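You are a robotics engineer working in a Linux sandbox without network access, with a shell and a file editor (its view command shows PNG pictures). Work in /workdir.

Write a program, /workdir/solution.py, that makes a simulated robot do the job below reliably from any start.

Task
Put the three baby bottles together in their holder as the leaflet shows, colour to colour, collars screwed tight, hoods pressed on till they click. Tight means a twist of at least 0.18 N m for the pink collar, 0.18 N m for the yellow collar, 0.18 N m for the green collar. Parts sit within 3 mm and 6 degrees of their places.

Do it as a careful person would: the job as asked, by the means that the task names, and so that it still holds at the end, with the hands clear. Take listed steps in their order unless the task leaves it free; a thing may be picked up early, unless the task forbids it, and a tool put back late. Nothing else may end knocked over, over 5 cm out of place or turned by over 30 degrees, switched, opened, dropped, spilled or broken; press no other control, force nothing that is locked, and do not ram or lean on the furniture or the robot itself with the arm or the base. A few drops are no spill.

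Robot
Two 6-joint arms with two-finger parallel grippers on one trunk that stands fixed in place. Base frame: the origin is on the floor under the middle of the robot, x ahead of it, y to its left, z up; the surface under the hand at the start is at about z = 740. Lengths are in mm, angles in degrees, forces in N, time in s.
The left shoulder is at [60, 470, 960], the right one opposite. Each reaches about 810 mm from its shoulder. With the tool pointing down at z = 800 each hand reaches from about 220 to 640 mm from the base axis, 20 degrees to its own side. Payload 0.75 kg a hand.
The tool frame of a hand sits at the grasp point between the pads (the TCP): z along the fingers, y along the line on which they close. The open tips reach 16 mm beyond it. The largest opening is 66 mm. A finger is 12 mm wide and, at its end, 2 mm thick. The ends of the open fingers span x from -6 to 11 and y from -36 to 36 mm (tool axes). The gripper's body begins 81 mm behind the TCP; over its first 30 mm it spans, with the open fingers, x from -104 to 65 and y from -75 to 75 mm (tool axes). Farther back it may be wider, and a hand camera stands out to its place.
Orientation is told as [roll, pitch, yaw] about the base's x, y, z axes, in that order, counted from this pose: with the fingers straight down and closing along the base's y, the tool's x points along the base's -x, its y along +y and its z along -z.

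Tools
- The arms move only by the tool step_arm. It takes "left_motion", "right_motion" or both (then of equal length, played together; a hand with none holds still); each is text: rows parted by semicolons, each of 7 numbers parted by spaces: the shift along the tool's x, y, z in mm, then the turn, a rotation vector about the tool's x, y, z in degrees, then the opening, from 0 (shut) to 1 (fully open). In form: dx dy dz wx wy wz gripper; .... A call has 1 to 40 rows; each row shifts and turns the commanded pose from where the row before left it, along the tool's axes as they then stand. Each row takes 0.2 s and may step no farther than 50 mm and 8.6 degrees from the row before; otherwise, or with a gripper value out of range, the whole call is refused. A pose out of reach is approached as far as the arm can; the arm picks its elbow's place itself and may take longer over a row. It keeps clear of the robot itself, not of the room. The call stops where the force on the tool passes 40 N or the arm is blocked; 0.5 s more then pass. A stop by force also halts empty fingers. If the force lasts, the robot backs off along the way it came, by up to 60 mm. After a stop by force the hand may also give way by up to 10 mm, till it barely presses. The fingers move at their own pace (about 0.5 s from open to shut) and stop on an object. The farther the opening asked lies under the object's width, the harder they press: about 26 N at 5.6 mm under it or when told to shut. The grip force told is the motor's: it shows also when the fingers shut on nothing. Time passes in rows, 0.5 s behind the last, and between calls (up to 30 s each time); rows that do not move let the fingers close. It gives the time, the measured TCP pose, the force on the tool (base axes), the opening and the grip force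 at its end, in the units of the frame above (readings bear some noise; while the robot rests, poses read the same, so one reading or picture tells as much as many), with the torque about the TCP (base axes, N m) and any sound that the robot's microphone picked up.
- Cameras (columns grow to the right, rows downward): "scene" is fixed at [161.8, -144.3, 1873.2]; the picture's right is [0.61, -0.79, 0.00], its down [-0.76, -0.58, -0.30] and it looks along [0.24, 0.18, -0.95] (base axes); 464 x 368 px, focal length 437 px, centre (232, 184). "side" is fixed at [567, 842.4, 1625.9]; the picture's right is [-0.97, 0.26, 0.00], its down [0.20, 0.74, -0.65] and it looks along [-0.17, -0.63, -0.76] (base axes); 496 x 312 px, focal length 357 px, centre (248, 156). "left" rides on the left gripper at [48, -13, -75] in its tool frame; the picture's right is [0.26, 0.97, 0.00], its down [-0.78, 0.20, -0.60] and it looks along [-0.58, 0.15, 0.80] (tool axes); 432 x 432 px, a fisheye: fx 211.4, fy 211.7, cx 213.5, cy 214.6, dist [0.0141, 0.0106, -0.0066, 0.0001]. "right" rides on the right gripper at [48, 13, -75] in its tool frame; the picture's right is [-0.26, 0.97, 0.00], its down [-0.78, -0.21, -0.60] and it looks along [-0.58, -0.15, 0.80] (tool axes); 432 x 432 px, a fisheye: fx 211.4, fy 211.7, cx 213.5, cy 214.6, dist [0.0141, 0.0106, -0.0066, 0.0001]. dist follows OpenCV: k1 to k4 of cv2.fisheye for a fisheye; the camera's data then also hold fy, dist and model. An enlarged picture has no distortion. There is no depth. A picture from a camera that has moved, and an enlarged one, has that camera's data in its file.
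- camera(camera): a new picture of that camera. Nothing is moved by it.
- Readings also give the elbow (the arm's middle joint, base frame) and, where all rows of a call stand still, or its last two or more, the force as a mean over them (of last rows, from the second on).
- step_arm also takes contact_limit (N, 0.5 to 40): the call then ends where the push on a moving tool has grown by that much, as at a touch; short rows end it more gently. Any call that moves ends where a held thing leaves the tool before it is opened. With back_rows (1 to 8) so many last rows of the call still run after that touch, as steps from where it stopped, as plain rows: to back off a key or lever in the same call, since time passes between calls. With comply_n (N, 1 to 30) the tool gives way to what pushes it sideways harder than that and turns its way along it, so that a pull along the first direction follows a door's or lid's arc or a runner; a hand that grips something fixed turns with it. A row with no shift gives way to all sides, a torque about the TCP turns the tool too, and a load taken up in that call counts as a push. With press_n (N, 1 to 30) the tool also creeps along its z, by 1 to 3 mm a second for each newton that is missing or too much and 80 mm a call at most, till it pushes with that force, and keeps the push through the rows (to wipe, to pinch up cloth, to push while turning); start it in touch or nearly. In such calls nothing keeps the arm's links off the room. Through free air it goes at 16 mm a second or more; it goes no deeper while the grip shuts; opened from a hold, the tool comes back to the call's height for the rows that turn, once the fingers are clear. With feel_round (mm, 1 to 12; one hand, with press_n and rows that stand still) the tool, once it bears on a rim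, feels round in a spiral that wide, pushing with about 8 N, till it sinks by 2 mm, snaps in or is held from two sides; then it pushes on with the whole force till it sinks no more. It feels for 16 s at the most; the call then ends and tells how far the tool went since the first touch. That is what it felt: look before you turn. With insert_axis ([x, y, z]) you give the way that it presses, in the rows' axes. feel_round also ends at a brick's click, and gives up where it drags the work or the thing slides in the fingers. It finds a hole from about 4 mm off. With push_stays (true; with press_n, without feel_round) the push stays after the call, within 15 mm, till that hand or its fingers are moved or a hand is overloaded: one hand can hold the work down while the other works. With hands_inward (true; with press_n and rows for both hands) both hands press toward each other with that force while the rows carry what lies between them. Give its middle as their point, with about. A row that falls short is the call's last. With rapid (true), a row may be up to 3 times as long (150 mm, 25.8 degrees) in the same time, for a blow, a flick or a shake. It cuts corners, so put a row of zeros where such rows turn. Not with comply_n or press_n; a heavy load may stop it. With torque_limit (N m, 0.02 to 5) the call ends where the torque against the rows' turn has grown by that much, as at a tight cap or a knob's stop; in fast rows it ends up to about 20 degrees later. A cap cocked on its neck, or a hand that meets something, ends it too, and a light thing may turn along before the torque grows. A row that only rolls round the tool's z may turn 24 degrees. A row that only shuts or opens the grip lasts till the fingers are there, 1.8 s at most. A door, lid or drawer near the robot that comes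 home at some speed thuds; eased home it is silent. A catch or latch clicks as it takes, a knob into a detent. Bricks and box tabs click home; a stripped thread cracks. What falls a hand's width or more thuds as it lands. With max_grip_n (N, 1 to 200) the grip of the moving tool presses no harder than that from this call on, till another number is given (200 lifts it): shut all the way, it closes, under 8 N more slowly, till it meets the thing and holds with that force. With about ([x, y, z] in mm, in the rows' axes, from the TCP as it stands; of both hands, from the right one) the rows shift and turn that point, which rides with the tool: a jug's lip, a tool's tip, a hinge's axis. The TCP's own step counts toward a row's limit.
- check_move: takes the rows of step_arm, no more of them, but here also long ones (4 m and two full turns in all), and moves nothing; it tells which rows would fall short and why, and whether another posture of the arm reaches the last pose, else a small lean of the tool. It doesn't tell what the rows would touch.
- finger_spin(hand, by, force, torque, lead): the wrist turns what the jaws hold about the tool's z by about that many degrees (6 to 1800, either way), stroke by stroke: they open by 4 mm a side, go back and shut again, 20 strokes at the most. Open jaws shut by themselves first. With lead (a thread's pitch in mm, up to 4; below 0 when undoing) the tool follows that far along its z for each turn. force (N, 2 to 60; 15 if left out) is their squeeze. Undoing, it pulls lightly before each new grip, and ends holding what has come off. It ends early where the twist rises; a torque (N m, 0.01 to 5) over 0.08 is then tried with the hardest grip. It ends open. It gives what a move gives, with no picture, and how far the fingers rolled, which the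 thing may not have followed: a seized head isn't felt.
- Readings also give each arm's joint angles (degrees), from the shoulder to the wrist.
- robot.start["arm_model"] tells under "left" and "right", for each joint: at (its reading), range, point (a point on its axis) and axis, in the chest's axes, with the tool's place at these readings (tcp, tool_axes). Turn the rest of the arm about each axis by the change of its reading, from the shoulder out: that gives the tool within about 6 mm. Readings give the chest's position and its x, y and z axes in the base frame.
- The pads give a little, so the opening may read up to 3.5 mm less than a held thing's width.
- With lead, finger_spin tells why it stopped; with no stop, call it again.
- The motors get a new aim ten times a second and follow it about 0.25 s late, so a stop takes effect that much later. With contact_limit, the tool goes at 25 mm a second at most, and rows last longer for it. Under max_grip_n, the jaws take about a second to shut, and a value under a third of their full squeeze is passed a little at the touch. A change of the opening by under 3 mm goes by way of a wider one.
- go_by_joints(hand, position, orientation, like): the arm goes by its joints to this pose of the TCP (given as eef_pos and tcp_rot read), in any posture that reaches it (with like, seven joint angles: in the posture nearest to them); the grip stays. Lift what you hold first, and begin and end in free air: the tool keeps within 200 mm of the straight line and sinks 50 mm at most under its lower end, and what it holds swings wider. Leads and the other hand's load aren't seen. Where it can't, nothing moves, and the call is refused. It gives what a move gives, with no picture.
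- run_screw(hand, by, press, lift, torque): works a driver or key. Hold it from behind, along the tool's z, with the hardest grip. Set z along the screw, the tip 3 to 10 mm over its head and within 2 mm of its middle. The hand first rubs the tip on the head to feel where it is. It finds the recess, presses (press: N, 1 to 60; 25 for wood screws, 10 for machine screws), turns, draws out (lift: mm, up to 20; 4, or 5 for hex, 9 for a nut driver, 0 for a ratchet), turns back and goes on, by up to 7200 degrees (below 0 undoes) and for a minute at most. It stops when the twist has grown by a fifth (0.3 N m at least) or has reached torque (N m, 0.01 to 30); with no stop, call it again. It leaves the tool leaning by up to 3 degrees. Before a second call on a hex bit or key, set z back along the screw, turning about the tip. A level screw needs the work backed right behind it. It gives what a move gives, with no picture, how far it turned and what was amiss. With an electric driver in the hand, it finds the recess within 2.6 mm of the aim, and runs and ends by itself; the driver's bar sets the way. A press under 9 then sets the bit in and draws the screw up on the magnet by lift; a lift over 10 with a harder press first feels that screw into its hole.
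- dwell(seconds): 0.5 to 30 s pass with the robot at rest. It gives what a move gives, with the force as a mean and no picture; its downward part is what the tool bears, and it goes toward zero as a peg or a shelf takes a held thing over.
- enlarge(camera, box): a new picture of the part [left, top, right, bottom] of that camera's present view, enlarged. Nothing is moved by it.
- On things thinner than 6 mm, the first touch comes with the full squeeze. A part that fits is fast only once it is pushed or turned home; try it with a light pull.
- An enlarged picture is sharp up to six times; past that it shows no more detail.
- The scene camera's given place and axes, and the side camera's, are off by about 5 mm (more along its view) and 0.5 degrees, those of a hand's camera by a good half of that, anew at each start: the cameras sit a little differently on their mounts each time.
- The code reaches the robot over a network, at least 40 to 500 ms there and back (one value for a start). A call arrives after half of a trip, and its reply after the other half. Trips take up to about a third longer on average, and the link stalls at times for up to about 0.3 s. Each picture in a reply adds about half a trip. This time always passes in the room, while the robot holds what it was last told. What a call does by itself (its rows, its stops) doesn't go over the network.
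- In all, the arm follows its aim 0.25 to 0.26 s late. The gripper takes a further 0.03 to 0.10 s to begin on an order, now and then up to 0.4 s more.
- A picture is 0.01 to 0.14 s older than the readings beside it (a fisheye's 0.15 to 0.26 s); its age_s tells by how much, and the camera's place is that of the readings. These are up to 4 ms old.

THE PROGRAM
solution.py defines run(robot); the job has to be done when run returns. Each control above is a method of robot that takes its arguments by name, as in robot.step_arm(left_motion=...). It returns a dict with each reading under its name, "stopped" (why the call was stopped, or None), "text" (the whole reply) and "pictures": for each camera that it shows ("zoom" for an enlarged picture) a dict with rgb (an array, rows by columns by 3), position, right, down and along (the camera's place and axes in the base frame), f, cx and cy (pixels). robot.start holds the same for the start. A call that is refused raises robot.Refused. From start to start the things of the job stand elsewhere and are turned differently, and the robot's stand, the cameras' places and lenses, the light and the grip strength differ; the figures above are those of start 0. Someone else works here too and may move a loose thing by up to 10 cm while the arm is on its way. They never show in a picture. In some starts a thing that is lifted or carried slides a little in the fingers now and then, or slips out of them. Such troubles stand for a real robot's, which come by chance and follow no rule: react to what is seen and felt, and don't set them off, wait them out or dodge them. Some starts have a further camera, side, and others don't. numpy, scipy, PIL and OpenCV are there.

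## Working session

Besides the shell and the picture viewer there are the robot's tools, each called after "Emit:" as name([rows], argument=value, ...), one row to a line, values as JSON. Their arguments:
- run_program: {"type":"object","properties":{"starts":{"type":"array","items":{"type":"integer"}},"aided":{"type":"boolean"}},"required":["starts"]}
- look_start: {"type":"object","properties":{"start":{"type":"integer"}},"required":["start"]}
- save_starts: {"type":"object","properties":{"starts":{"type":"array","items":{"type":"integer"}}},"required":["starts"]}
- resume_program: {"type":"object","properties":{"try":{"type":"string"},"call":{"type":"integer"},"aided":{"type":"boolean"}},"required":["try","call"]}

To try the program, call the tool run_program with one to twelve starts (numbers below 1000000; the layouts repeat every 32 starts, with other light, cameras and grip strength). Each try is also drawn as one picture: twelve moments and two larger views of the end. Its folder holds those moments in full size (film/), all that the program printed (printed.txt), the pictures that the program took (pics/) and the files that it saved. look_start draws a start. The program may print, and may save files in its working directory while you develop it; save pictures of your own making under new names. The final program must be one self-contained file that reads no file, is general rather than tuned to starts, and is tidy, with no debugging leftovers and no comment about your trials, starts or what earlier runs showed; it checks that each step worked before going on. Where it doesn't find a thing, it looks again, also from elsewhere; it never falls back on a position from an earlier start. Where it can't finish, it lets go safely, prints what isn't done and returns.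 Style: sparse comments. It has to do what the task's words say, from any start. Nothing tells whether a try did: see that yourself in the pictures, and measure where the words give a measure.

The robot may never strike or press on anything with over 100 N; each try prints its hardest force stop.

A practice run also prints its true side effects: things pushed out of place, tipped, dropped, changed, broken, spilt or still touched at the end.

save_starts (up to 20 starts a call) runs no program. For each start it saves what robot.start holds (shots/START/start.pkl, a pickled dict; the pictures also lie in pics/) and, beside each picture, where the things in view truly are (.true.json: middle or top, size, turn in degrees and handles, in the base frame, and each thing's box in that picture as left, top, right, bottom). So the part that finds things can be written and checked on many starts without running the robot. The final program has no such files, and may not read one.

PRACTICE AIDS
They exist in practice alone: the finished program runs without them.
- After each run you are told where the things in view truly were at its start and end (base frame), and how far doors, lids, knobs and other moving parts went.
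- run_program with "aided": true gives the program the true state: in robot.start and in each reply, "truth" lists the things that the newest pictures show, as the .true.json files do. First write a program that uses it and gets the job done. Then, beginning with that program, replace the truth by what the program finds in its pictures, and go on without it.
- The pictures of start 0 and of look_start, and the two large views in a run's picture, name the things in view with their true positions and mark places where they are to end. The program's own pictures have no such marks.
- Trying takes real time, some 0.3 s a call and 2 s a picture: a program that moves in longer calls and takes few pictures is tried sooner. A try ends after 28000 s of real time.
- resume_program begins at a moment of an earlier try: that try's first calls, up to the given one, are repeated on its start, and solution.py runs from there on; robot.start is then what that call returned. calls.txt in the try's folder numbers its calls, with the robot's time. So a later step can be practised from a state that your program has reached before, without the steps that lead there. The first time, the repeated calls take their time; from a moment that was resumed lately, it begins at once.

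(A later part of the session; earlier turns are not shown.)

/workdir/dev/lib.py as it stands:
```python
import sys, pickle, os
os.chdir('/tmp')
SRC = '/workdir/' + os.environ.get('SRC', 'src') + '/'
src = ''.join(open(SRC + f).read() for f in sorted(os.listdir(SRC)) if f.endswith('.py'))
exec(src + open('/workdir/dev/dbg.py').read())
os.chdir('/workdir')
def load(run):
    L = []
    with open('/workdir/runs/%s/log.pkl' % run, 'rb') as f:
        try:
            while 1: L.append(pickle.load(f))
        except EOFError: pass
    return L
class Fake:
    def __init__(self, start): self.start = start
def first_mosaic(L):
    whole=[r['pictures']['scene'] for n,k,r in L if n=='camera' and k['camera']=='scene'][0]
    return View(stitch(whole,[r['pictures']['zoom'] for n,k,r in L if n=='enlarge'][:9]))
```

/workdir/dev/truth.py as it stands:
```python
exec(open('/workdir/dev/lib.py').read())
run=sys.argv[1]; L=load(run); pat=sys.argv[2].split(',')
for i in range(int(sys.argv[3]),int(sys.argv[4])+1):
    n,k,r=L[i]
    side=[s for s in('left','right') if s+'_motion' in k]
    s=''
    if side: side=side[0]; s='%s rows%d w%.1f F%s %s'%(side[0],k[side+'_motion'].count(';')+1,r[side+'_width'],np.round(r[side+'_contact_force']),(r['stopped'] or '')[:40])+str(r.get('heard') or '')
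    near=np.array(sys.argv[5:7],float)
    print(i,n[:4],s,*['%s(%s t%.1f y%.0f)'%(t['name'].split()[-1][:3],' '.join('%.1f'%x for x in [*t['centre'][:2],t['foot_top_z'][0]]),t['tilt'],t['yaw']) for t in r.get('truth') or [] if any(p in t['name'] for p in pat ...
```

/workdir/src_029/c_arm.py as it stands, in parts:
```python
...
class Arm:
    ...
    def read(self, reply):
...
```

```bash
cd /workdir; export OMP_NUM_THREADS=1 OPENBLAS_NUM_THREADS=1; python3 dev/truth.py 029_start78 bottle 32 37 343 421 40; python3 dev/truth.py 029_start101 bottle,vent 30 58 420 480 110 | grep -v enla; python3 - <<'E'
exec(open('/workdir/dev/lib.py').read())
for run,ii in (('029_start78',(34,35)),('029_start101',(38,39,40))):
    L=load(run)
    for i in ii: print(run,i,L[i][2]['text'][:900].replace('\n',' | '),'\n')
E
```

```text
32 came  bot(343.0 421.0 740.0 t0.0 y6)
33 step l rows1 w58.1 F[-2.  0.  2.]  bot(343.0 421.0 740.0 t0.0 y6)
34 step l rows1 w37.1 F[-1. -0.  2.]  bot(342.0 420.0 740.0 t0.0 y5)
35 step l rows3 w23.8 F[ 1. -0. -5.]  bot(343.0 420.0 740.0 t0.0 y3)
36 step l rows1 w49.5 F[-2.  0. -3.]  bot(343.0 420.0 740.0 t0.0 y3)
37 step l rows9 w49.5 F[ 1. -0. -4.]  bot(343.0 420.0 740.0 t0.0 y3)
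30 came  bot(376.0 464.0 740.0 t0.0 y-24) tub(440.0 486.0 718.0 t75.0 y128) tub(461.0 557.0 740.0 t0.0 y76)
31 step l rows34 w66.0 F[ 1. -0.  3.]  bot(376.0 464.0 740.0 t0.0 y-24) tub(440.0 486.0 718.0 t75.0 y128) tub(461.0 557.0 740.0 t0.0 y76)
32 came  bot(376.0 464.0 740.0 t0.0 y-24) tub(440.0 486.0 718.0 t75.0 y128) tub(461.0 557.0 740.0 t0.0 y76)
33 step l rows22 w66.0 F[ 6. -1. -3.]  bot(376.0 464.0 740.0 t0.0 y-24) tub(511.0 513.0 719.0 t75.0 y131) tub(461.0 557.0 740.0 t0.0 y76)
34 came  bot(376.0 464.0 740.0 t0.0 y-24) tub(511.0 513.0 719.0 t75.0 y131) tub(461.0 557.0 740.0 t0.0 y76)
35 step l rows4 w58.0 F[ 0. -0.  2.]  bot(376.0 464.0 740.0 t0.0 y-24) tub(511.0 513.0 719.0 t75.0 y131) tub(461.0 557.0 740.0 t0.0 y76)
36 step l rows3 w58.0 F[2. 0. 3.]  bot(376.0 464.0 740.0 t0.0 y-24) tub(511.0 513.0 719.0 t75.0 y131) tub(461.0 557.0 740.0 t0.0 y76)
37 came  bot(376.0 464.0 740.0 t0.0 y-24) tub(511.0 513.0 719.0 t75.0 y131) tub(461.0 557.0 740.0 t0.0 y76)
38 step l rows1 w37.1 F[ 2. -0.  4.]  bot(376.0 464.0 740.0 t0.0 y-24) tub(511.0 513.0 719.0 t75.0 y131) tub(461.0 557.0 740.0 t0.0 y76)
39 step l rows3 w37.1 F[ 0.  0. -5.]  bot(376.0 465.0 755.0 t0.0 y-23) tub(511.0 513.0 719.0 t75.0 y131) tub(461.0 557.0 740.0 t0.0 y76)
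40 step l rows26 w0.0 F[ 6. -1. -1.] stopped in row 7 (left hand): the held t bot(373.0 462.0 740.0 t0.0 y-27) tub(511.0 513.0 719.0 t75.0 y131) tub(461.0 557.0 740.0 t0.0 y76)
41 step l rows1 w49.6 F[ 2. -0. -0.]  bot(373.0 462.0 740.0 t0.0 y-27) tub(511.0 513.0 719.0 t75.0 y131) tub(461.0 557.0 740.0 t0.0 y76)
42 step l rows9 w49.6 F[ 2. -1. -4.]  bot(373.0 462.0 740.0 t0.0 y-27) tub(511.0 513.0 719.0 t75.0 y131) tub(461.0 557.0 740.0 t0.0 y76)
43 step l rows27 w49.6 F[1. 4. 2.]  bot(373.0 462.0 740.0 t0.0 y-27) tub(511.0 513.0 719.0 t75.0 y131) tub(461.0 557.0 740.0 t0.0 y76)
44 came  bot(373.0 462.0 740.0 t0.0 y-27) tub(511.0 513.0 719.0 t75.0 y131) tub(461.0 557.0 740.0 t0.0 y76)
54 step l rows27 w49.6 F[-6. -1.  1.]  bot(373.0 462.0 740.0 t0.0 y-27) tub(511.0 513.0 719.0 t75.0 y131) tub(461.0 557.0 740.0 t0.0 y76)
55 came  bot(373.0 462.0 740.0 t0.0 y-27) tub(511.0 513.0 719.0 t75.0 y131) tub(461.0 557.0 740.0 t0.0 y76)
56 step l rows17 w49.6 F[-7. -1.  0.]  bot(373.0 462.0 740.0 t0.0 y-27) tub(511.0 513.0 719.0 t75.0 y131) tub(461.0 557.0 740.0 t0.0 y76)
57 came  bot(373.0 462.0 740.0 t0.0 y-27) tub(511.0 513.0 719.0 t75.0 y131) tub(461.0 557.0 740.0 t0.0 y76)
58 step l rows16 w65.6 F[ 5.  0. -1.]  bot(373.0 462.0 740.0 t0.0 y-27) tub(511.0 513.0 719.0 t75.0 y131) tub(461.0 557.0 740.0 t0.0 y76)
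029_start78 34 t: 83.6 | left_eef_pos: [345.1, 418.2, 847.9] | left_tcp_rot: [-1.5, -7.6, -8.7] | left_contact_force: [-1.0, -0.3, 1.7] | left_mean force: [-0.86, 0.13, 1.34] | left_torque: [0.04, -0.08, -0.08] | left_width: 37.1 | left_finger_force: 33.0 | left_joint angles: [9.3, -1.0, 0.0, 136.8, 2.4, 36.6, -1.3] | left_elbow: [114.0, 461.0, 1261.0] | right_eef_pos: [200.7, -508.1, 1016.7] | right_tcp_rot: [-0.3, -4.8, -15.1] | right_contact_force: [1.3, -0.1, 0.9] | right_mean force: [0.78, -0.16, 0.3] | right_torque: [0.03, -0.04, 0.02] | right_width: 65.9 | right_finger_force: 0.1 | right_joint angles: [-14.7, -45.2, 0.0, 134.8, -0.3, 85.7, 0.3] | right_elbow: [-105.0, -427.1, 1214.1] | left joints allow a turn about the tool's z of: [170.0, -170.0] | chest position: [-0.0, -0.0, 960.1] | chest axes: [[1.0, 0.0, 0.0], [0.0, 1.0, 0.0], [0.0, 0.0, 1.0]] 

029_start78 35 t: 84.9 | left_eef_pos: [346.5, 418.2, 863.6] | left_tcp_rot: [-1.5, -7.7, -8.8] | left_contact_force: [1.4, -0.5, -4.7] | left_torque: [-0.1, -0.22, 0.02] | left_width: 23.8 | left_finger_force: 0.0 | left_joint angles: [9.2, -3.3, 0.0, 135.5, 2.3, 40.1, -1.4] | left_elbow: [102.0, 463.0, 1262.9] | right_eef_pos: [200.7, -508.1, 1016.7] | right_tcp_rot: [-0.3, -4.8, -15.1] | right_contact_force: [1.2, -0.5, -0.1] | right_torque: [-0.01, 0.0, 0.0] | right_width: 65.9 | right_finger_force: 0.1 | right_joint angles: [-14.7, -45.2, 0.0, 134.8, -0.3, 85.7, 0.3] | right_elbow: [-105.0, -427.1, 1214.1] | left joints allow a turn about the tool's z of: [170.0, -170.0] | chest position: [-0.0, -0.0, 960.1] | chest axes: [[1.0, 0.0, 0.0], [0.0, 1.0, 0.0], [0.0, 0.0, 1.0]] 

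029_start101 38 t: 105.7 | left_eef_pos: [377.5, 463.0, 846.2] | left_tcp_rot: [1.8, -4.0, -13.0] | left_contact_force: [2.4, -0.3, 4.1] | left_mean force: [1.76, -0.23, 3.75] | left_torque: [0.01, 0.21, -0.02] | left_width: 37.1 | left_finger_force: 28.3 | left_joint angles: [1.9, 5.2, 0.0, 128.7, -1.6, 41.9, -9.9] | left_elbow: [147.0, 467.0, 1253.0] | right_eef_pos: [199.8, -506.5, 1014.0] | right_tcp_rot: [-0.4, -4.7, -15.3] | right_contact_force: [0.9, 0.3, -0.4] | right_mean force: [0.54, 0.04, 0.0] | right_torque: [0.01, -0.01, 0.01] | right_width: 66.0 | right_finger_force: 0.1 | right_joint angles: [-14.0, -45.4, 0.0, 135.4, -0.5, 85.4, 1.3] | right_elbow: [-107.0, -428.0, 1212.7] | left joints allow a turn about the tool's z of: [160.0, -180.0] | chest position: [0.1, 0.1, 960.0] | chest axes: [[1.0, 0.0, 0.0], [0.0, 1.0, 0.0], [0.0, 0.0, 1.0]] 

029_start101 39 t: 107.0 | left_eef_pos: [377.8, 464.4, 861.0] | left_tcp_rot: [2.2, -4.0, -12.6] | left_contact_force: [0.2, 0.1, -5.1] | left_torque: [-0.04, -0.18, 0.02] | left_width: 37.1 | left_finger_force: 28.1 | left_joint angles: [1.9, 3.2, 0.0, 127.7, -2.0, 44.9, -9.2] | left_elbow: [136.0, 466.8, 1256.1] | right_eef_pos: [199.8, -506.5, 1014.0] | right_tcp_rot: [-0.4, -4.7, -15.3] | right_contact_force: [1.0, -0.8, 0.5] | right_torque: [0.04, -0.06, -0.03] | right_width: 66.0 | right_finger_force: 0.0 | right_joint angles: [-14.0, -45.4, 0.0, 135.4, -0.5, 85.4, 1.3] | right_elbow: [-107.0, -428.0, 1212.7] | left joints allow a turn about the tool's z of: [160.0, -180.0] | chest position: [0.1, 0.1, 960.0] | chest axes: [[1.0, 0.0, 0.0], [0.0, 1.0, 0.0], [0.0, 0.0, 1.0]] 

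029_start101 40 t: 109.2 | left_eef_pos: [379.3, 463.0, 918.0] | left_tcp_rot: [2.6, -3.3, -12.0] | left_contact_force: [6.2, -0.8, -0.6] | left_torque: [-0.07, 0.19, 0.02] | left_width: 0.0 | left_finger_force: 20.0 | left_joint angles: [2.5, -2.9, 0.0, 121.9, -2.4, 57.4, -8.3] | left_elbow: [104.1, 467.8, 1262.9] | right_eef_pos: [199.8, -506.5, 1014.0] | right_tcp_rot: [-0.4, -4.7, -15.3] | right_contact_force: [1.2, 0.9, 0.0] | right_torque: [0.03, 0.02, -0.01] | right_width: 66.0 | right_finger_force: 0.0 | right_joint angles: [-14.0, -45.4, 0.0, 135.4, -0.5, 85.4, 1.3] | right_elbow: [-107.0, -428.0, 1212.7] | left joints allow a turn about the tool's z of: [160.0, -180.0] | chest position: [0.1, 0.1, 960.0] | chest axes: [[1.0, 0.0, 0.0], [0.0, 1.0, 0.0], [0.0, 0.0, 1.0]] | stopped in row 7 (left hand): the held thing left the tool; the commanded pose is now the measured one 
```

```bash
cd /workdir; for s in 104 108; do echo == $s; for n in $(grep -n "TROUBLE" runs/029_start$s/trace.txt | cut -d: -f1); do sed -n "$((n-16)),$((n+22))p" runs/029_start$s/trace.txt | grep -v seen | sed -E 's/ +/ /g; s/\[ /[/g; s/ \]/]/g' | cut -c1-170; echo ...; done; done
```

```text
== 104
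[324] TAKE yellow collar [292.5 9.9 740.] 0 left tilt 12 way 300 cost 0.3
[328] confirm 0.60 0.59 [-0. 0. 0.1] 0
[332] confirm 0.62 0.49 [0.2 -0.2 -0.4] 0
[332] settled 0 [-0.1 0.4 -0.5] 0.2
[333] grip 52.4 [0.4 0.3 0.3] col(296 5 740 y38 t0)
[334] PUT yellow collar [501.8 91.5 851.] tilt 12 way 324 cost 1.0
[336] held 0.71 0.71 [0.2 -0. -0.9] [0. 0.1 0.] [0. 0. 0.] [0. 0. 0.]
[338] held 0.69 0.69 [0. 0. 0.3] [-0.1 0.1 0.] [0. 0. 0.] [-0. 0. 0.]
[338] settled 0 [-0.8 0.1 -1.2] 0.1
[340] down [2.3 -2.5 10.6] [1.4 -0.9 9.4] 
[343] held 0.38 0.82 [0.8 -0.6 -2.3] [1. 0.9 -0.] [-2. 1.4 2.2] [3.9 7.8 0.1]
[343] TROUBLE the yellow collar has turned in the fingers
[355] PUT yellow collar [500.6 93. 851.] tilt 24 way 312 cost 1.0
[358] held 0.72 0.72 [0.2 -0.2 -0.3] [-0.3 -0.2 0.] [0. 0. 0.] [-0. 0. -0.]
[360] held 0.74 0.74 [-0.3 0.3 0.7] [0.2 -0. -0.] [0. 0. 0.] [-0. 0. 0.]
[360] settled 0 [0.7 0.1 -1.3] 0.3
[363] down [0.4 -0.6 -1.3] [0.2 -0.2 11.4] 
[367] inspect yellow collar 0.71 [-0.6 0.4 0.5] 1.0 0.71 hol(503 87 740 y-88 t0) bot(504 88 752 y-17 t0) tea(504 88 864 y95 t0) tub(504 88 800 y110 t0) col(504 88 851 y52
[367] STROKE yellow collar [500.9 92.3 851.2] left tilt 18 way -318 span 168
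[369] confirm 0.78 0.78 [-0.5 -0.5 1.3] 0
[373] confirm 0.78 0.78 [0. -0. -0.] 0
[373] settled 0 [-0.3 -0. 0.2] 0.1
[374] collar grip 52.1 [0.5 0.1 -1.6] hol(503 87 740 y-88 t0) bot(504 88 752 y-17 t0) tea(504 88 864 y95 t0) tub(504 88 800 y110 t0) col(504 88 851 y52 t0)
[376] twist 22 turned 168 F [-0.9 0.3 14.5] T [-7. -42. 7.] [-1. -1.3 -2.1] None
[378] STROKE yellow collar [501.1 92.2 848.9] left tilt 18 way -318 span 168
[380] confirm 0.77 0.78 [-0.2 -0.2 0.3] 0
[381] settled 1 [-0.1 0.5 -0.3] 0.3
...
== 108
[311] confirm 0.65 0.62 [0.1 -0.1 -0.2] 0
[311] settled 0 [-0.3 -0. 0.4] 0.2
[312] grip 52.3 [-0. -0.3 -1.] col(306 8 740 y67 t0)
[313] PUT green collar [573.3 138.6 851.] tilt 12 way 324 cost 1.3
[315] held 0.77 0.77 [0.7 -0.2 -0.8] [0.1 0.2 0.] [0. 0. 0.] [0. 0. 0.]
[317] held 0.74 0.74 [-0.3 0.2 0.7] [-0. 0. 0.] [0. 0. 0.] [0. 0. 0.]
[320] settled 3 [0.9 0.1 0.6] 0.4
[321] down [1.9 -1.8 14.8] [3.2 -2. 7.] 
[324] held 0.68 0.68 [-0.2 0.2 -0.1] [0.9 1.4 -0.] [0. 0. 0.] [0. 0. 0.]
[325] settled 1 [0.6 -0.4 0.6] 0.3
[327] down [2.3 -0.8 8.2] [-0.6 -0.3 9.5] 
[330] held 0.63 0.68 [-0.2 0. 1.9] [-1.6 -2. -0.] [1.1 -0.7 -0.7] [-4. -7.4 0.1]
[330] TROUBLE the green collar has turned in the fingers
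[342] PUT green collar [315. 80. 740.] tilt 6 way 300 cost 0.1
[345] held 0.62 0.70 [0. -0. -0.1] [0. -0.1 -0.] [-0.1 -0. -0.4] [1.3 3.3 0.]
[348] down [-0.2 1. 0.3] [1.3 -1.5 5.] 
[353] inspect teat 0.78 [1.8 -0.5 -0.7] 0.7 0.79 tea(570 133 864 y50 t0) tub(570 133 800 y-157 t0) bot(569 133 752 y45 t0)
[353] TAKE green collar [314.9 81. 740.] 0 left tilt 12 way 300 cost 0.3
[355] confirm 0.66 0.19 [0.8 -1.2 -5.5] 0
[359] confirm 0.64 0.29 [0.8 -1. -2.5] 0
[360] settled 1 [0.6 -0.6 0.7] 0.1
[361] grip 51.5 [-0.8 0.3 -0.3] col(309 77 741 y72 t0)
[362] PUT green collar [573.7 138.9 851.] tilt 12 way 324 cost 1.3
[364] held 0.75 0.75 [1.1 -0.5 -0.3] [0. 0.1 -0.] [0. 0. 0.] [-0. 0. -0.]
[366] held 0.74 0.74 [-0.4 0.1 0.7] [-0. 0.1 0.] [0. 0. 0.] [-0. 0. 0.]
[366] settled 0 [1.2 -0.3 -0.6] 0.3
[367] down [0.7 -0.7 14.4] [-2.2 2.5 7.7] 
[370] held 0.76 0.76 [-0. 0.1 0.] [0.1 -0.1 -0.] [0. 0. 0.] [-0. 0. 0.]
...
[448] TAKE yellow collar [417.2 29.8 739.9] 0 left tilt 12 way 300 cost 0.3
[450] confirm 0.52 0.33 [0.6 -0.2 -0.8] 0
[454] confirm 0.60 0.23 [0.9 -1.1 -2.5] 0
[454] settled 0 [0.1 -0.8 0.1] 0.3
[455] grip 51.5 [-0.4 -0.7 -0.9] col(413 25 740 y-134 t0)
[456] PUT yellow collar [567.3 227.4 851.] tilt 12 way 336 cost 0.3
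[458] held 0.71 0.71 [0.8 -0.2 -1.1] [-0.2 0.3 -0.] [0. 0. 0.] [-0. 0. 0.]
[460] held 0.72 0.72 [0.6 -0.3 -0.3] [-0.3 -0.4 0.] [0. 0. 0.] [-0. 0. -0.]
[460] settled 0 [-0.5 0.4 -0.4] 0.4
[462] down [2.9 -1.3 10.2] [-2.3 1.2 12.1] 
[465] held 0.38 0.76 [0.7 -0.4 -1.5] [0.5 1.8 0.] [-2.7 1.4 2.7] [4.7 7.5 -0.1]
[465] TROUBLE the yellow collar has turned in the fingers
[477] PUT yellow collar [565.6 227.8 851.] tilt 24 way 312 cost 1.1
[479] held 0.67 0.67 [0.4 -0.3 -0.5] [-0.4 -0.2 0.] [0. 0. 0.] [-0. 0. -0.]
[481] held 0.77 0.77 [-0.2 0.3 0.3] [0.3 -0. -0.] [0. 0. 0.] [-0. 0. 0.]
[481] settled 0 [-0.2 -1.4 -0.1] 0.3
[484] down [0.7 -0.3 -1.4] [1.2 -0.1 10.8] 
[488] inspect yellow collar 0.68 [-0.3 -0.3 0.6] 0.9 0.68 hol(560 223 740 y-88 t0) tub(561 223 800 y-29 t0) bot(561 222 752 y-139 t0) tea(562 223 864 y-29 t0) col(561 222
[488] STROKE yellow collar [565.8 227.5 851.5] left tilt 0 way -240 span 290
[490] confirm 0.72 0.71 [-0. 0. -0.1] 0
[494] confirm 0.65 0.63 [0.1 0. -0.3] 0
[497] settled 3 [0.2 0.2 -1.1] 0.2
[498] collar grip 52.6 [-0.3 -0.9 2.3] hol(560 223 740 y-88 t0) tub(561 222 800 y-29 t0) bot(561 222 752 y-139 t0) tea(561 222 864 y-29 t0) col(561 222 851 y-122 t0)
[500] twist 37 turned 290 F [5. -2.8 18.] T [6. 34. 5.] [1.7 2.9 -3.9] None
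[502] STROKE yellow collar [565.9 227.4 848.2] left tilt 6 way -258 span 246.32248146787356
[505] confirm 0.67 0.22 [-0.3 1.2 -2.5] 0
[509] settled 4 [-0. -0.3 -0.4] 0.6
...
```

```bash
cd /workdir; for s in 103; do echo == $s; for n in $(grep -n "TROUBLE" runs/029_start$s/trace.txt | cut -d: -f1); do sed -n "$((n-40)),$((n+30))p" runs/029_start$s/trace.txt | grep -v seen | sed -E 's/ +/ /g; s/\[ /[/g; s/ \]/]/g' | cut -c1-170; echo ...; done; done
```

```text
== 103
[144] confirm 0.66 0.65 [-0.1 -0. 0.4] 0
[148] confirm 0.67 0.56 [0.5 0. -0.7] 0
[150] settled 2 [-0. 0.4 0.6] 0.3
[151] grip 25.5 [-1.7 -0.1 -2.1] tea(434 -180 740 y-156 t1)
[152] PUT teat [290. -45. 740.] tilt 0 way 60 cost 0.0
[154] held 0.68 0.74 [0.1 -0.2 0.3] [0.2 0.5 -0.] [-0.3 -0.1 0.5] [0.3 0.1 -0.]
[158] down [1.5 0.6 1.] [-0.4 -0.7 8.6] 
[161] TAKE teat [291.7 -44.5 740.] 0 left tilt 12 way 288 cost 0.3
[165] confirm 0.71 0.71 [-0.1 0.2 0.5] 0
[169] confirm 0.76 0.76 [-0.2 0.3 0.2] 0
[169] settled 0 [0.1 0. -0.7] 0.1
[170] grip 25.6 [-0.6 -0.2 -0.] tea(290 -45 740 y-132 t0)
[171] PUT teat [612.5 226.4 864.] tilt 12 way 336 cost 1.1
[173] held 0.87 0.87 [-1. 0.5 -0.2] [0. 0.9 -0.] [0. 0. 0.] [0. 0. 0.]
[175] held 0.86 0.86 [-0. 0. -0.2] [0. 0.6 -0.] [0. 0. 0.] [0. 0. 0.]
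[175] settled 0 [0.6 -0.8 -0.8] 0.7
[176] down [-0.5 -0.8 5.8] [12. -4.7 0.6] 
[179] held 0.80 0.80 [0.3 -0.1 -0.3] [0.1 -0.1 -0.] [0. 0. 0.] [-0. 0. -0.]
[179] settled 0 [0.6 0.9 1.3] 0.2
[181] down [-1.9 -1.3 2.] [7.8 -3.2 9.9] 
[185] inspect teat 0.62 [-2.2 -3. 0.8] 5.3 0.56 bot(610 226 752 y-44 t0) tub(611 226 800 y-128 t0) tea(606 223 863 y-84 t8)
[187] inspect teat 0.66 [-2.5 -3. 1.3] 5.5 0.56 bot(610 226 752 y-44 t0) tub(611 226 800 y-128 t0) tea(606 223 863 y-84 t8)
[189] inspect teat 0.68 [-3.2 -3. 1.2] 6.8 0.55 bot(610 226 752 y-44 t0) tub(611 226 800 y-128 t0) tea(606 223 863 y-84 t8)
[202] inspect teat 0.68 [-2.6 -3.3 -0.2] 7.4 0.57 bot(610 226 752 y-44 t0) tub(611 226 800 y-128 t0) tea(606 223 863 y-84 t8)
[204] inspect teat 0.73 [-3.6 -2.9 1.] 7.9 0.54 bot(610 226 752 y-44 t0) tub(611 226 800 y-128 t0) tea(606 223 863 y-84 t8)
[206] inspect teat 0.73 [-3.7 -2.6 1.8] 7.6 0.56 bot(610 226 752 y-44 t0) tub(611 226 800 y-128 t0) tea(606 223 863 y-84 t8)
[206] TROUBLE the teat doesn't sit right
[208] TAKE teat [362.7 -51.8 740.7] 0 left tilt 18 way 300 cost 0.6
[210] confirm 0.73 0.67 [0.3 -0.2 -0.6] 0
[214] confirm 0.81 0.80 [0. 0. -0.] 0
[214] settled 0 [0.5 -0. -0.5] 0.2
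[215] grip 25.3 [-2.1 0. -1.] tea(360 -52 740 y11 t1)
[216] PUT teat [573. 148.9 864.] tilt 18 way 324 cost 0.9
[218] held 0.91 0.91 [-0.5 0.4 -0.4] [-0.6 1.1 0.] [0. 0. 0.] [0. 0. 0.]
[220] held 0.89 0.91 [-0.2 0. -0.] [0. 0.7 -0.] [-0. -0. -0.1] [0.2 0.6 -0.]
[220] settled 0 [-0.6 0.1 -1.9] 1.2
[222] down [-2.2 1. -0.7] [3.6 -2.2 7.1] 
[226] inspect teat 0.72 [-0.7 -0.5 -0.8] 0.6 0.70 hol(570 149 740 y-117 t0) bot(570 148 752 y-85 t0) tub(570 148 800 y110 t0) tea(569 148 864 y35 t0)
[226] TAKE teat [611.1 224.9 865.6] 8 left tilt 18 way 324 cost 1.3
[228] confirm 0.65 0.65 [0.1 0. 0.1] 8
[232] confirm 0.80 0.79 [-0. -0. -0.2] 7
[232] settled 0 [0.1 0.1 -0.2] 1.0
[233] grip 25.3 [-1.2 0. -0.8] bot(610 226 752 y-44 t0) tub(611 226 800 y-128 t0) tea(606 223 863 y-84 t8)
[234] PUT teat [613.2 226.6 864.] tilt 18 way 336 cost 0.9
[236] held 0.89 0.93 [-0.2 0.2 -0.2] [0.3 0.6 -0.] [-0. 0. -0.1] [0.2 0.6 -0.]
[238] held 0.91 0.91 [0.1 -0. -0.1] [-0.1 -0.1 0.] [0. 0. 0.] [-0. 0. -0.]
[238] settled 0 [-0.1 -0.2 -0.3] 0.2
[240] down [0.1 0.3 -1.6] [-3.2 1.6 7.3] 
...
[394] PUT yellow collar [572.3 148.4 851.] tilt 12 way 324 cost 1.4
[396] held 0.60 0.60 [0.5 -0.2 -0.9] [-0. 0.5 -0.] [0. 0. 0.] [-0. 0. -0.]
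[398] held 0.68 0.68 [0.3 0.2 0.2] [0.4 -0.2 -0.] [0. 0. 0.] [-0. 0. 0.]
[400] settled 2 [0.3 0.2 -1.] 0.4
[403] down [-0.5 1.1 -1.3] [4.7 -3.6 11.9] 
[407] inspect yellow collar 0.57 [0.3 0.6 -0.1] 4.2 0.60 hol(569 149 740 y-117 t0) bot(568 149 752 y-85 t0) tub(568 149 800 y111 t0) tea(568 149 864 y37 t0) col(568 149 8
[407] STROKE yellow collar [571.7 149. 851.1] left tilt 24 way -318 span 150
[409] confirm 0.71 0.65 [0.4 0.2 -0.7] 0
[413] confirm 0.75 0.70 [-0.2 0.2 -0.1] 0
[417] settled 4 [-0.4 -0.2 -0.8] 0.2
[418] collar grip 51.4 [1.1 0.5 -0.6] hol(569 149 740 y-117 t0) bot(569 149 752 y-85 t0) tub(569 149 800 y111 t0) tea(569 148 864 y37 t0) col(569 149 851 y150 t0)
[420] twist 19 turned 151 F [-1.1 -0.5 16.2] T [6. 6. -2.] [-1.2 -0.7 -1.8] None
[422] STROKE yellow collar [571.8 148.9 849.1] left tilt 24 way -318 span 150
[424] confirm 0.75 0.72 [-0. 0. -0.] 0
[428] settled 4 [0. 0.3 -1.5] 0.3
[429] collar grip 51.1 [0.2 0.2 3.8] hol(569 149 740 y-117 t0) bot(569 150 752 y-85 t0) tub(568 150 800 y111 t0) tea(569 149 864 y37 t0) col(569 150 849 y-1 t0)
[431] twist 19 turned 151 F [1. -0.6 18.] T [-4. -17. 0.] [-1.1 -0.7 -2.4] None
[433] STROKE yellow collar [571.6 149.9 847.4] left tilt 18 way -324 span 138
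[435] confirm 0.73 0.73 [0.1 0.1 -0.2] 0
[439] settled 4 [0.3 0.7 -0.6] 0.3
[440] collar grip 52.0 [-0.3 -1.3 1.3] hol(569 149 740 y-117 t0) bot(570 148 752 y-88 t0) tub(570 148 800 y108 t0) tea(570 148 864 y34 t0) col(569 148 848 y-153 t0)
[442] twist 18 turned 138 F [-6.2 3.1 15.7] T [-11. -21. 5.] [0.3 1.9 -2.4] None
[444] STROKE yellow collar [571.8 149.4 845.8] left tilt 12 way -342 span 96.80259058056555
[446] confirm 0.66 0.54 [0.4 0. -0.4] 0
[450] settled 4 [0. 1.3 -0.9] 0.3
[451] collar grip 52.6 [-0.2 -2. 0.2] hol(569 149 740 y-117 t0) bot(570 148 752 y-84 t2) tub(570 147 800 y112 t2) tea(571 146 864 y38 t2) col(571 147 846 y73 t2)
[453] twist 13 turned 97 F [-5.2 3.3 15.2] T [-3. -36. 6.] [0.9 1.2 -1.5] None
[455] STROKE yellow collar [573.2 148.8 845.] left tilt 18 way -354 span 70
[457] confirm 0.73 0.28 [0.8 0.1 -1.2] 0
[458] settled 1 [0.3 0.6 -0.2] 0.4
[459] collar grip 24.4 [1.2 -4.8 10.7] hol(569 149 740 y-117 t0) bot(570 147 751 y-99 t3) tub(571 145 800 y98 t3) tea(573 143 864 y27 t3) col(571 144 844 y-35 t3)
[459] TROUBLE the grip on the yellow collar is wrong
[461] STROKE yellow collar [573. 148.8 844.9] left tilt 18 way -354 span 70
[463] confirm 0.65 0.71 [-0.8 -0.1 0.6] 0
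[467] confirm 0.53 0.59 [-0.3 0. -0.7] 0
[471] settled 4 [0.1 -1.2 0.5] 0.3
[472] collar grip 44.2 [0.2 1.2 0.5] hol(569 149 740 y-117 t0) bot(569 149 752 y-99 t1) tub(569 150 801 y98 t1) tea(569 151 864 y28 t1) col(569 150 845 y-36 t1)
[473] pressed 10.0 [-2.5 2.3 12.7] 44.2
[474] pressed 20.0 [7.5 -5. 23.4] 44.2
[475] pressed 23.72 [8.5 -5.5 28.] 44.2
[476] >> step_arm stopped in row 7 (left hand): the torque grew by the amount asked; the commanded pose is now the measured one
[476] twist 28 turned 14 F [-1.9 1.4 0.4] T [-10. -6. -4.] [-0.1 -0.3 -0.2] stopped in row 7 (left hand): the torque grew by the amount 
[477] pressed 10.0 [-0.7 0.9 7.5] 44.2
[478] pressed 20.0 [2.8 -1.8 17.8] 44.1
[479] pressed 28.184 [1.6 -0.6 26.3] 44.1
[480] >> step_arm stopped in row 3 (left hand): the torque grew by the amount asked; the commanded pose is now the measured one
[480] twist 22 turned 2 F [-4.7 1.8 0.] T [-20. -13. -4.] [-0.2 -0.8 -0.8] stopped in row 3 (left hand): the torque grew by the amount 
[483] inspect yellow collar 0.65 [-0.1 0.5 0.3] 1.9 0.65 hol(569 149 740 y-117 t0) bot(569 149 752 y-101 t0) tub(569 150 800 y96 t0) tea(569 150 864 y26 t0) col(569 149 8
[483] TAKE green collar [477.9 -73.5 739.9] 0 right tilt 6 way 36 cost 0.4
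[486] confirm 0.67 0.31 [0.9 1.7 -4.1] 0
[490] confirm 0.59 0.13 [1.6 0.7 -3.2] 0
[491] settled 1 [0.3 0.2 0.3] 0.2
[492] grip 52.5 [-1.5 -0.1 -1.1] col(476 -74 740 y42 t0)
[493] PUT green collar [365. -20. 740.] tilt 6 way 48 cost 0.1
[495] held 0.61 0.61 [0. 0.5 -0.9] [0.6 -0.1 0.] [0. 0. 0.] [-0. 0. 0.]
[498] down [0.2 -0.7 -0.5] [-0.5 -0.3 8.4] 
...
```

```bash
cd /workdir; cat src/b_view.py src/b_w_find.py; sed -n 33,90p src/d_world.py
```

```text
# ---------------------------------------------------------------- pictures

def likeness(c, tint):
    """How much RGB values (0 to 1) look like a tint, from 0 to 1."""
    R, G, B = c[..., 0], c[..., 1], c[..., 2]
    S = R + G + B + 0.06
    if tint == 'white':
        return ramp(np.ptp(c, axis=-1) / S, 0.23, 0.14) * ramp(S, 0.5, 0.9)
    if tint == 'wood':
        return ramp((R - B) / S, 0.12, 0.2)
    S = S * (1 - 0.5 * ramp(c.max(-1), 0.85, 1.0))  # colours fade where they are overexposed
    if tint == 'green':
        return ramp((G - np.maximum(R, B)) / S, 0.0, 0.06)
    if tint == 'blue':
        return ramp((B - R) / S, 0.13, 0.22)
    if tint == 'pink':
        return ramp((R - G) / S, 0.06, 0.12) * ramp((B - G) / (np.abs(R - G) + 0.02), -0.22, 0.03)
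    if tint == 'yellow':
        return ramp((G - B) / S, 0.14, 0.21) * ramp((R - G) / S, -0.06, 0.0)
    if tint == 'amber':
        return ramp((G - B) / S, 0.12, 0.18) * ramp((R - G) / S, 0.02, 0.07) * ramp(R, 0.15, 0.35)
    return ramp(c.max(-1), 0.3, 0.18) * ramp(np.ptp(c, axis=-1), 0.09, 0.05)


def brightened(rgb):
    """A dark picture brought to the usual level, with its hues and highlights kept."""
    light, (h, w) = rgb.max(2, keepdims=True), rgb.shape[:2]
    gain = float(np.clip(0.255 / (np.median(light[h // 6:-h // 3, w // 6:-w // 6]) + 1e-3), 1, 3.2))
    return rgb * gain / (1 + (gain - 1) * light)


class View:
    """A picture with its camera, pinhole or fisheye."""

    def __init__(self, picture):
        self.rgb = brightened(picture['rgb'].astype(np.float32) / 255)
        self.p = np.array(picture['position'], float)
        u, _, vt = np.linalg.svd(np.array([picture['right'], picture['down'], picture['along']], float).T)
        self.R = u @ vt
        self.dist = picture.get('dist')
        self.f = np.array([picture['f'], picture.get('fy', picture['f'])])
        self.c = np.array([picture['cx'], picture['cy']]) - (0.5 if self.dist is None else 0.0)
        self.placed, self.support = False, {}
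        self.blind = np.zeros(self.rgb.shape[:2], np.uint8)
        if self.dist is not None:
            self.blind[:] = 1
            cv2.circle(self.blind, (int(self.c[0]), int(self.c[1])), int(self.f[0] * 1.08), 0, -1)

    def project(self, X):
        c = (X - self.p) @ self.R
        if self.dist is None:
            return c[..., :2] / np.maximum(c[..., 2:], 1e-3) * self.f + self.c
        r = norm(c[..., :2])[..., None] + 1e-9
        t = np.minimum(np.arctan2(r, c[..., 2:]), 1.6)
        return c[..., :2] / r * t * np.polyval([*self.dist[::-1], 1], t * t) * self.f + self.c

    def sees(self, uv):
        h, w = self.blind.shape
        u, v = np.clip(uv[..., 0], 0, w - 1).astype(int), np.clip(uv[..., 1], 0, h - 1).astype(int)
        return (u > 2) & (v > 2) & (u < w - 4) & (v < h - 4) & (self.blind[v, u] == 0)

    def pixel_size(self, X):
        return norm(X - self.p) / self.f[0]

    def contour(self, rows):
        """Pixels and outward picture normals of outline rows."""
        X = rows[:, :3]
        uv = self.project(X)
        n = unit(self.project(X + 0.1 * unit(rows[:, 3:6])) - uv)[:, ::-1] * [1, -1]
        outward = self.project(X + 0.1 * unit(rows[:, 6:])) - uv
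        return X, uv, n * np.sign(np.sum(n * outward, 1))[:, None]

    def outline(self, solid, others):
        step = max(1.2, 2.5 * self.pixel_size(solid.middle))
        rows = solid.shape.outline((self.p - solid.p) @ solid.R, step)
        rows = (rows.reshape(-1, 3) @ solid.R.T).reshape(-1, 9) + np.r_[solid.p, np.zeros(6)]
        rows = rows[self.sees(self.project(rows[:, :3]))]
        sight = unit(solid.middle - self.p)
        for other in [solid] + [o for o in others if o is not solid]:
            offset = other.middle - self.p
            if len(rows) and norm(np.cross(offset, sight)) < solid.shape.span * 1.6 + other.shape.span:
                rows = rows[~other.hides(rows[:, :3], self.p)]
        return self.contour(rows)

    def is_smooth(self, solid):
        """Whether the solid shows so large and plain that the first edge from inside is its outline."""
        return solid.kind == 'hood' and solid.lean < 45 and self.pixel_size(solid.middle) < 0.75

    def edges(self, X, uv, n, tint, reach, smooth=False):
        """For each contour point: pixels to the nearest fitting edge, its strength, and pixels per mm."""
        s = np.arange(-reach - 2, reach + 2.01, 0.5)
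        line = (uv[:, None] + s[None, :, None] * n[:, None]).astype(np.float32)
        c = np.clip(cv2.remap(self.rgb, line[..., 0], line[..., 1], cv2.INTER_CUBIC), 0, 1)
        s, inner, outer = s[4:-4], c[:, :-8], c[:, 8:]
        step = norm(c[:, 6:-2] - c[:, 2:-6])
        contrast = step / (0.15 + (inner + outer).mean(2))
        score = np.minimum(contrast, 0.5 + 0.1 * contrast) * np.exp(-0.5 * (s / reach) ** 2)
        if smooth:
            passed = np.pad(np.cumsum(np.maximum(contrast - 0.1, 0), 1), ((0, 0), (8, 0)))[:, :-8]
            score *= (0.05 + np.maximum(likeness(inner, tint), ramp(inner.min(2), 0.6, 0.75))) * np.exp(-passed / 0.5)
        else:
            glare = ramp(outer.sum(2) / (inner.sum(2) + 0.01), 0.9, 0.6) if tint == 'white' else 0
            score *= (0.05 + likeness(inner, tint)) * (1.15 - likeness(outer, tint) * (1 - glare))
        peak = (step[:, 1:-1] >= step[:, :-2]) & (step[:, 1:-1] > step[:, 2:])
        score = score[:, 1:-1] * peak
        k, i = np.arange(len(uv)), score.argmax(1)
        a, b, c = step[k, i], step[k, i + 1], step[k, i + 2]
        offset = s[i + 1] + 0.5 * np.clip(0.5 * (a - c) / (a - 2 * b + c - 1e-9), -0.5, 0.5)
        slope = np.stack([np.sum((self.project(X + 0.05 * e) - uv) * n, 1) / 0.05 for e in np.eye(3)], 1)
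        return offset, ramp(score[k, i], 0.02, 0.15), slope


def robust_step(J, offset, weight, information, pull, reach):
    """One Gauss-Newton step that discounts stray edges; gives the step, the information and the misfits."""
    x = np.zeros(J.shape[1])
    for scale in (reach, reach / 2, reach / 4):
        misfit = offset - J @ x
        w = weight / (1 + (misfit / max(scale, 0.8)) ** 2) ** 2
        H = J.T @ (J * w[:, None]) + information
        x = np.linalg.solve(H, J.T @ (w * offset) + pull)
    return x, H, offset - J @ x


def point_weight(count):
    """Errors along one outline are alike, so many points count for no more than a few dozen."""
    return min(1.0, 40 / count) / 0.4 ** 2


def fit(views, solid, others, shift, tilt=0.0, reaches=(8, 5, 3, 2, 2), pivot=None, frame=np.eye(3)):
    """Move a copy of solid onto its edges, about as far as shift (mm) and tilt (degrees) allow in frame's axes.

    Gives the copy and the share of its outline that lies on edges.
    """
    solid = solid.at(solid.p)
    pivot = solid.shape.height / 2 if pivot is None else pivot
    information = block_diag(*(frame / (np.ones(3) * sigma + 1e-3) ** 2 @ frame.T for sigma in (shift, tilt)), 10.0)
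    total, count = np.zeros(7), None
    for reach in reaches:
        centre = solid.p + solid.axis * pivot
        found = []
        for view in views:
            X, uv, n = view.outline(solid, others)
            if len(X) > 5:
                offset, strength, slope = view.edges(X, uv, n, solid.tint, reach, view.is_smooth(solid))
                found.append(np.c_[slope, np.radians(np.cross(X - centre, slope)), np.ones(len(X)), offset, strength])
        if not found:
            return solid, 0.0
        J, offset, strength = np.split(np.vstack(found), [7, 8], axis=1)
        offset, strength, count = offset[:, 0], strength[:, 0], count or len(J)
        x, _, misfit = robust_step(J, offset, strength * point_weight(len(J)), information, -information @ total, reach)
        total[:6] += x[:6]
        solid.R = turn(x[3:6]) @ solid.R
        solid.p = centre + x[:3] - solid.axis * pivot
    return solid, np.sum(strength * (np.abs(misfit) < 1.2)) / max(count, len(J))


class Filter:
    """One Gaussian estimate of all calibrations and of the parts' places."""

    def __init__(self):
        self.x, self.P = np.zeros(0), np.zeros((0, 0))

    def add(self, value, sigma):
        index = len(self.x) + np.arange(len(sigma))
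        self.x = np.r_[self.x, np.zeros(len(sigma))]
        self.P = np.pad(self.P, (0, len(sigma)))
        self.reset(index, value, sigma)
        return index

    def reset(self, index, value, sigma):
        self.x[index] = value
        self.P[index, :] = self.P[:, index] = 0
        self.P[index, index] = np.square(sigma)

    def loosen(self, index, ways):
        """Admit unknown motion of the entries; each row of ways is one way of moving."""
        self.P[np.ix_(index, index)] += ways.T @ ways


# ---------------------------------------------------------------- finding things

CELL, TILES = 2.5, 3
AREA = np.stack(np.meshgrid(np.arange(190, 800, CELL), np.arange(-520, 880, CELL), [0.0], indexing='ij'), -1)[:, :, 0]
BAND_HUES = unit(np.array([[0.27, -0.22, -0.05], [0.18, 0.08, -0.26], [-0.15, 0.25, -0.10]]))


def sample(image, uv):
    uv = uv.astype(np.float32)
    return cv2.remap(image, uv[..., 0].copy(), uv[..., 1].copy(), cv2.INTER_LINEAR)


def stitch(whole, tiles):
    """One large picture from enlarged tiles, each brought to the exposure of the whole."""
    rgb = cv2.resize(whole['rgb'], None, fx=TILES, fy=TILES)
    for tile in tiles:
        s = TILES * whole['f'] / tile['f']
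        place = np.array([[s, 0, TILES * whole['cx'] - 0.5 - s * (tile['cx'] - 0.5)],
                          [0, s, TILES * whole['cy'] - 0.5 - s * (tile['cy'] - 0.5)]])
        coarse = cv2.warpAffine(rgb, place, tile['rgb'].shape[1::-1], flags=cv2.WARP_INVERSE_MAP)
        shares = np.linspace(2, 98, 25)
        curve = np.interp(np.arange(256), *(np.r_[0, np.percentile(image, shares), 255] for image in (tile['rgb'], coarse)))
        cv2.warpAffine(curve.astype(np.uint8)[tile['rgb']], place, rgb.shape[1::-1], rgb, borderMode=cv2.BORDER_TRANSPARENT)
    return dict(whole, rgb=rgb, f=TILES * whole['f'], cx=TILES * whole['cx'], cy=TILES * whole['cy'])


def from_above(view, image, z):
    uv = view.project(AREA + UP * z)
    return sample(image, uv) * view.sees(uv)


def disc(radius):
    size = 2 * int(radius / CELL) + 1
    kernel = cv2.getStructuringElement(cv2.MORPH_ELLIPSE, (size, size)).astype(np.float32)
    return kernel / kernel.sum()


def silhouette(view, solids, rim=0):
    mask, around = np.zeros_like(view.blind), heading(np.arange(0, 360, 20))
    for solid in solids:
        circles = [view.project(solid.p + (around * r + UP * z) @ solid.R.T) for r, z in solid.shape.profile]
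        for pair in zip(circles, circles[1:]):
            if view.sees(np.vstack(pair)).any():
                cv2.fillConvexPoly(mask, cv2.convexHull(np.round(np.vstack(pair).clip(-999, 9999)).astype(np.int32)), 1)
    return cv2.dilate(mask, np.ones((2 * rim + 1,) * 2, np.uint8)) > 0


def resting_poses(kind, fallen):
    """The turn of a part, and the height of its middle, in each way it can rest on the table."""
    shape = SHAPES[kind]
    if not fallen:
        return [(np.eye(3), shape.height / 2)]
    poses = []
    for lean in {'vent': (75, 162), 'teat': (111,), 'hood': (90, 180), 'collar': (90, 180), 'bottle': (90,)}[kind]:
        r, z = shape.profile.T
        height = np.max(r * np.sin(np.radians(lean)) + (shape.height / 2 - z) * np.cos(np.radians(lean)))
        poses += [(rot_z(a) @ rot_y(lean), height) for a in (range(0, 360, 20) if lean % 180 else (0,))]
    return poses


def resting(model, middle, R):
    return model.at(middle - R[:, 2] * model.shape.height / 2, R)


def slide(view, tinted, solid, reach=20.0):
    """Shift solid on the table to where its outline best parts the tint from the rest; gives that contrast."""
    X, uv, n = view.outline(solid, [])
    if len(X) < 12:
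        return 0.0
    steps = np.arange(-reach, reach + 1, 2.5)
    shifts = np.array(list(itertools.product(steps, steps, [0.0])))
    moved = view.project(solid.middle + shifts)[:, None] - view.project(solid.middle) + uv
    depth = max(1.2, 2.5 / view.pixel_size(solid.middle))
    inner, outer = sample(tinted, moved - depth * n), sample(tinted, moved + depth * n)
    contrast = ((inner - outer) / (inner + outer + 0.15)).mean(1)
    solid.p = solid.p + shifts[contrast.argmax()]
    return contrast.max()


def fullness(view, solid):
    """Near 1 where the solid's top is as open or as closed as its kind should be."""
    if solid.kind not in ('hood', 'collar') or solid.axis[2] < 0.8:
        return 1.0
    around, top = heading(np.arange(0, 360, 30)), solid.p + solid.axis * (solid.shape.height - 1)
    middle, rim = (np.percentile(sample(view.rgb, view.project(top + r * around)[None])[0].max(1), share)
                   for r, share in ((8, 25), (18.5, 60)))
    closed = ramp(middle / (rim + 0.01), 0.4, 0.7)
    return 0.3 + 0.7 * (closed if solid.kind == 'hood' else 1 - closed)


def candidates(view, kind, colour, known, fallen=False):
    """Solids of this kind that the picture may show apart from the known ones, with their scores, best first."""
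    shape = SHAPES[kind]
    model = Solid(kind, colour, np.zeros(3))
    light = view.rgb.max(2) ** (2 if kind == 'bottle' else 1)
    tinted = likeness(view.rgb, model.tint) * light * ~silhouette(view, known, 1) * (view.blind == 0)
    poses = resting_poses(kind, fallen)
    plan = from_above(view, tinted, TABLE + (poses[0][1] if fallen else 0.7 * shape.height))
    blobs = cv2.filter2D(plan, -1, disc(shape.radius)) - cv2.filter2D(plan, -1, disc(2 * shape.radius))
    peaks = np.argwhere((blobs > 0.02) & (blobs == ndimage.maximum_filter(blobs, int(2 * shape.radius / CELL))))
    found = []
    for i, j in sorted(peaks, key=lambda k: -blobs[tuple(k)])[:6 if fallen else 24]:
        guesses = [resting(model, AREA[i, j] + UP * (TABLE + z), R) for R, z in poses]
        contrasts = [slide(view, tinted, guess, 30 if fallen else 20) for guess in guesses]
        for k in np.argsort(contrasts)[::-1][:3]:
            if contrasts[k] > 0.12:
                solid, support = fit([view], guesses[k], known, [4, 4, 0.5], [1, 1, 10] if fallen else 0, (4, 3, 2, 2))
                shown = ramp(view.sees(view.project(solid.skin(10))).mean(), 0.4, 0.8)
                found.append((shown * support * np.sqrt(max(slide(view, tinted, solid, 0), 0)) * fullness(view, solid), solid))
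    return sorted(found, key=lambda item: -item[0])


def apart(a, b):
    return norm(a.middle - b.middle) > 0.85 * (a.shape.radius + b.shape.radius)


def find_holder(view, known):
    """The three rings, as a row."""
    rings = [candidates(view, 'ring', colour, known)[:3] for colour in COLOURS]
    best = 0.0, []
    for row in itertools.product(*rings):
        a, b, c = sorted((ring.p for _, ring in row), key=lambda p: norm(p - sum(ring.p for _, ring in row) / 3))
        if abs(norm(b - c) - 2 * RING_PITCH) < 12 and norm((b + c) / 2 - a) < 8:
            best = max(best, (sum(score for score, _ in row), [ring for _, ring in row]), key=lambda item: item[0])
    return best[1]


def alike(a, b):
    return a.kind == b.kind and norm(a.middle - b.middle) < 15 and angle(a.axis, b.axis) < 25


def find_parts(view, wanted, known, refuted, fallen, least):
    """Solids for as many of the wanted (kind, colour) pairs as the picture shows; refuted finds count for less."""
    wanted, found = list(wanted), []
    offers = [(score * (0.8 if lying else 1) * 0.6 ** sum(alike(solid, ghost) for ghost in refuted), solid)
              for key in sorted(set(wanted), key=str) for lying in {False, fallen}
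              for score, solid in candidates(view, *key, known, lying)]
    for score, solid in sorted(offers, key=lambda item: -item[0]):
        if score > least and (solid.kind, solid.colour) in wanted and all(apart(solid, other) for other in found + known):
            wanted.remove((solid.kind, solid.colour))
            found.append(solid)
    return found


def band_votes(view, bottle, others):
    """How much the bottle's band looks like each colour, set against the white wall below it."""
    eye = (view.p - bottle.p) @ bottle.R
    around = heading(bearing(eye) + np.arange(-45, 46, 5)) * bottle.shape.radius
    band, wall = (bottle.p + (around + UP * z) @ bottle.R.T for z in (np.mean(bottle.shape.band), 52))
    clear = view.sees(view.project(band)) & view.sees(view.project(wall))
    for other in others:
        if other is not bottle:
            clear &= ~other.hides(band, view.p) & ~other.hides(wall, view.p)
    band, wall = (sample(view.rgb, view.project(X)[None])[0] for X in (band, wall))
    hue = band / (band.sum(1, keepdims=True) + 0.05) - wall / (wall.sum(1, keepdims=True) + 0.05)
    hue = (hue - hue.mean(1, keepdims=True))[clear & (wall.sum(1) > 0.5)]
    return (ramp(norm(hue), 0.02, 0.15)[:, None] * ramp(unit(hue) @ BAND_HUES.T, 0.6, 0.95)).sum(0) / len(around)

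class FixedCamera:
    def __init__(self, picture, estimate):
        view = View(picture)
        self.p, self.R = view.p, view.R
        self.index = estimate.add(0, [6, 6, 9, 0.5, 0.5, 0.5])

    def camera(self, k):
        return self.p + k[:3], turn(k[3:]) @ self.R, np.eye(6)

    def doubt(self):
        return 0.5


def cell_of(X):
    return tuple(np.clip((X[..., k] - AREA[0, 0, k]) / CELL + 0.5, 0, AREA.shape[k] - 1).astype(int) for k in (0, 1))


def widened(height, radius):
    return cv2.dilate(height, (disc(radius) > 0).astype(np.uint8))


def bare_table(view):
    """1 where the picture shows wood, and a little for the sheen that merges into it without an edge."""
    rgb = cv2.blur(view.rgb, (3, 3))
    wood, grey = likeness(rgb, 'wood'), rgb.mean(2)
    regions, count = ndimage.label(cv2.morphologyEx(grey, cv2.MORPH_GRADIENT, np.ones((3, 3))) < 0.1 * (grey + 0.1))
    share = np.r_[0, ndimage.mean(wood, regions, np.arange(1, count + 1))]
    return np.maximum(wood, 0.45 * (share > 0.2)[regions]).astype(np.float32)


class Clutter:
    """Unknown things on the table: the columns in front of which most pictures show no bare wood."""
    LEVELS = np.array([5, 16, 35, 55, 70, 100, 150, 220, 330])

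    def __init__(self):
        self.points = AREA[::2, ::2] + UP * (TABLE + self.LEVELS[:-1, None, None, None])
        self.covered, self.seen = np.zeros((2, *self.points.shape[:3]), np.float32)

    def add(self, view, known, plate):
        bare = bare_table(view)
        free = ((view.blind == 0) & ~silhouette(view, known + plate, 2)).astype(np.float32)
        for k, points in enumerate(self.points):
            uv = view.project(points)
            weight = sample(free, uv) * view.sees(uv) * ramp(view.pixel_size(points), 3.5, 1.5)
            self.covered[k] += weight * (1 - sample(bare, uv))
            self.seen[k] += weight
        for solid in known + plate:
            if solid.p[2] < TABLE + 5:
                self.covered[:, norm((self.points[0] - solid.middle)[..., :2]) < solid.shape.radius + 8] = 0

    def height(self):
        filled = [cv2.morphologyEx(cv2.medianBlur(level.astype(np.uint8), 3), cv2.MORPH_CLOSE, np.ones((7, 7), np.uint8))
                  for level in self.covered > 0.75 * self.seen + 0.05]
        count = np.cumprod(filled, 0).sum(0)
        height = (TABLE + self.LEVELS[count] * (count > 0)).astype(np.float32)
        return cv2.resize(height, AREA.shape[1::-1], interpolation=cv2.INTER_NEAREST)
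```

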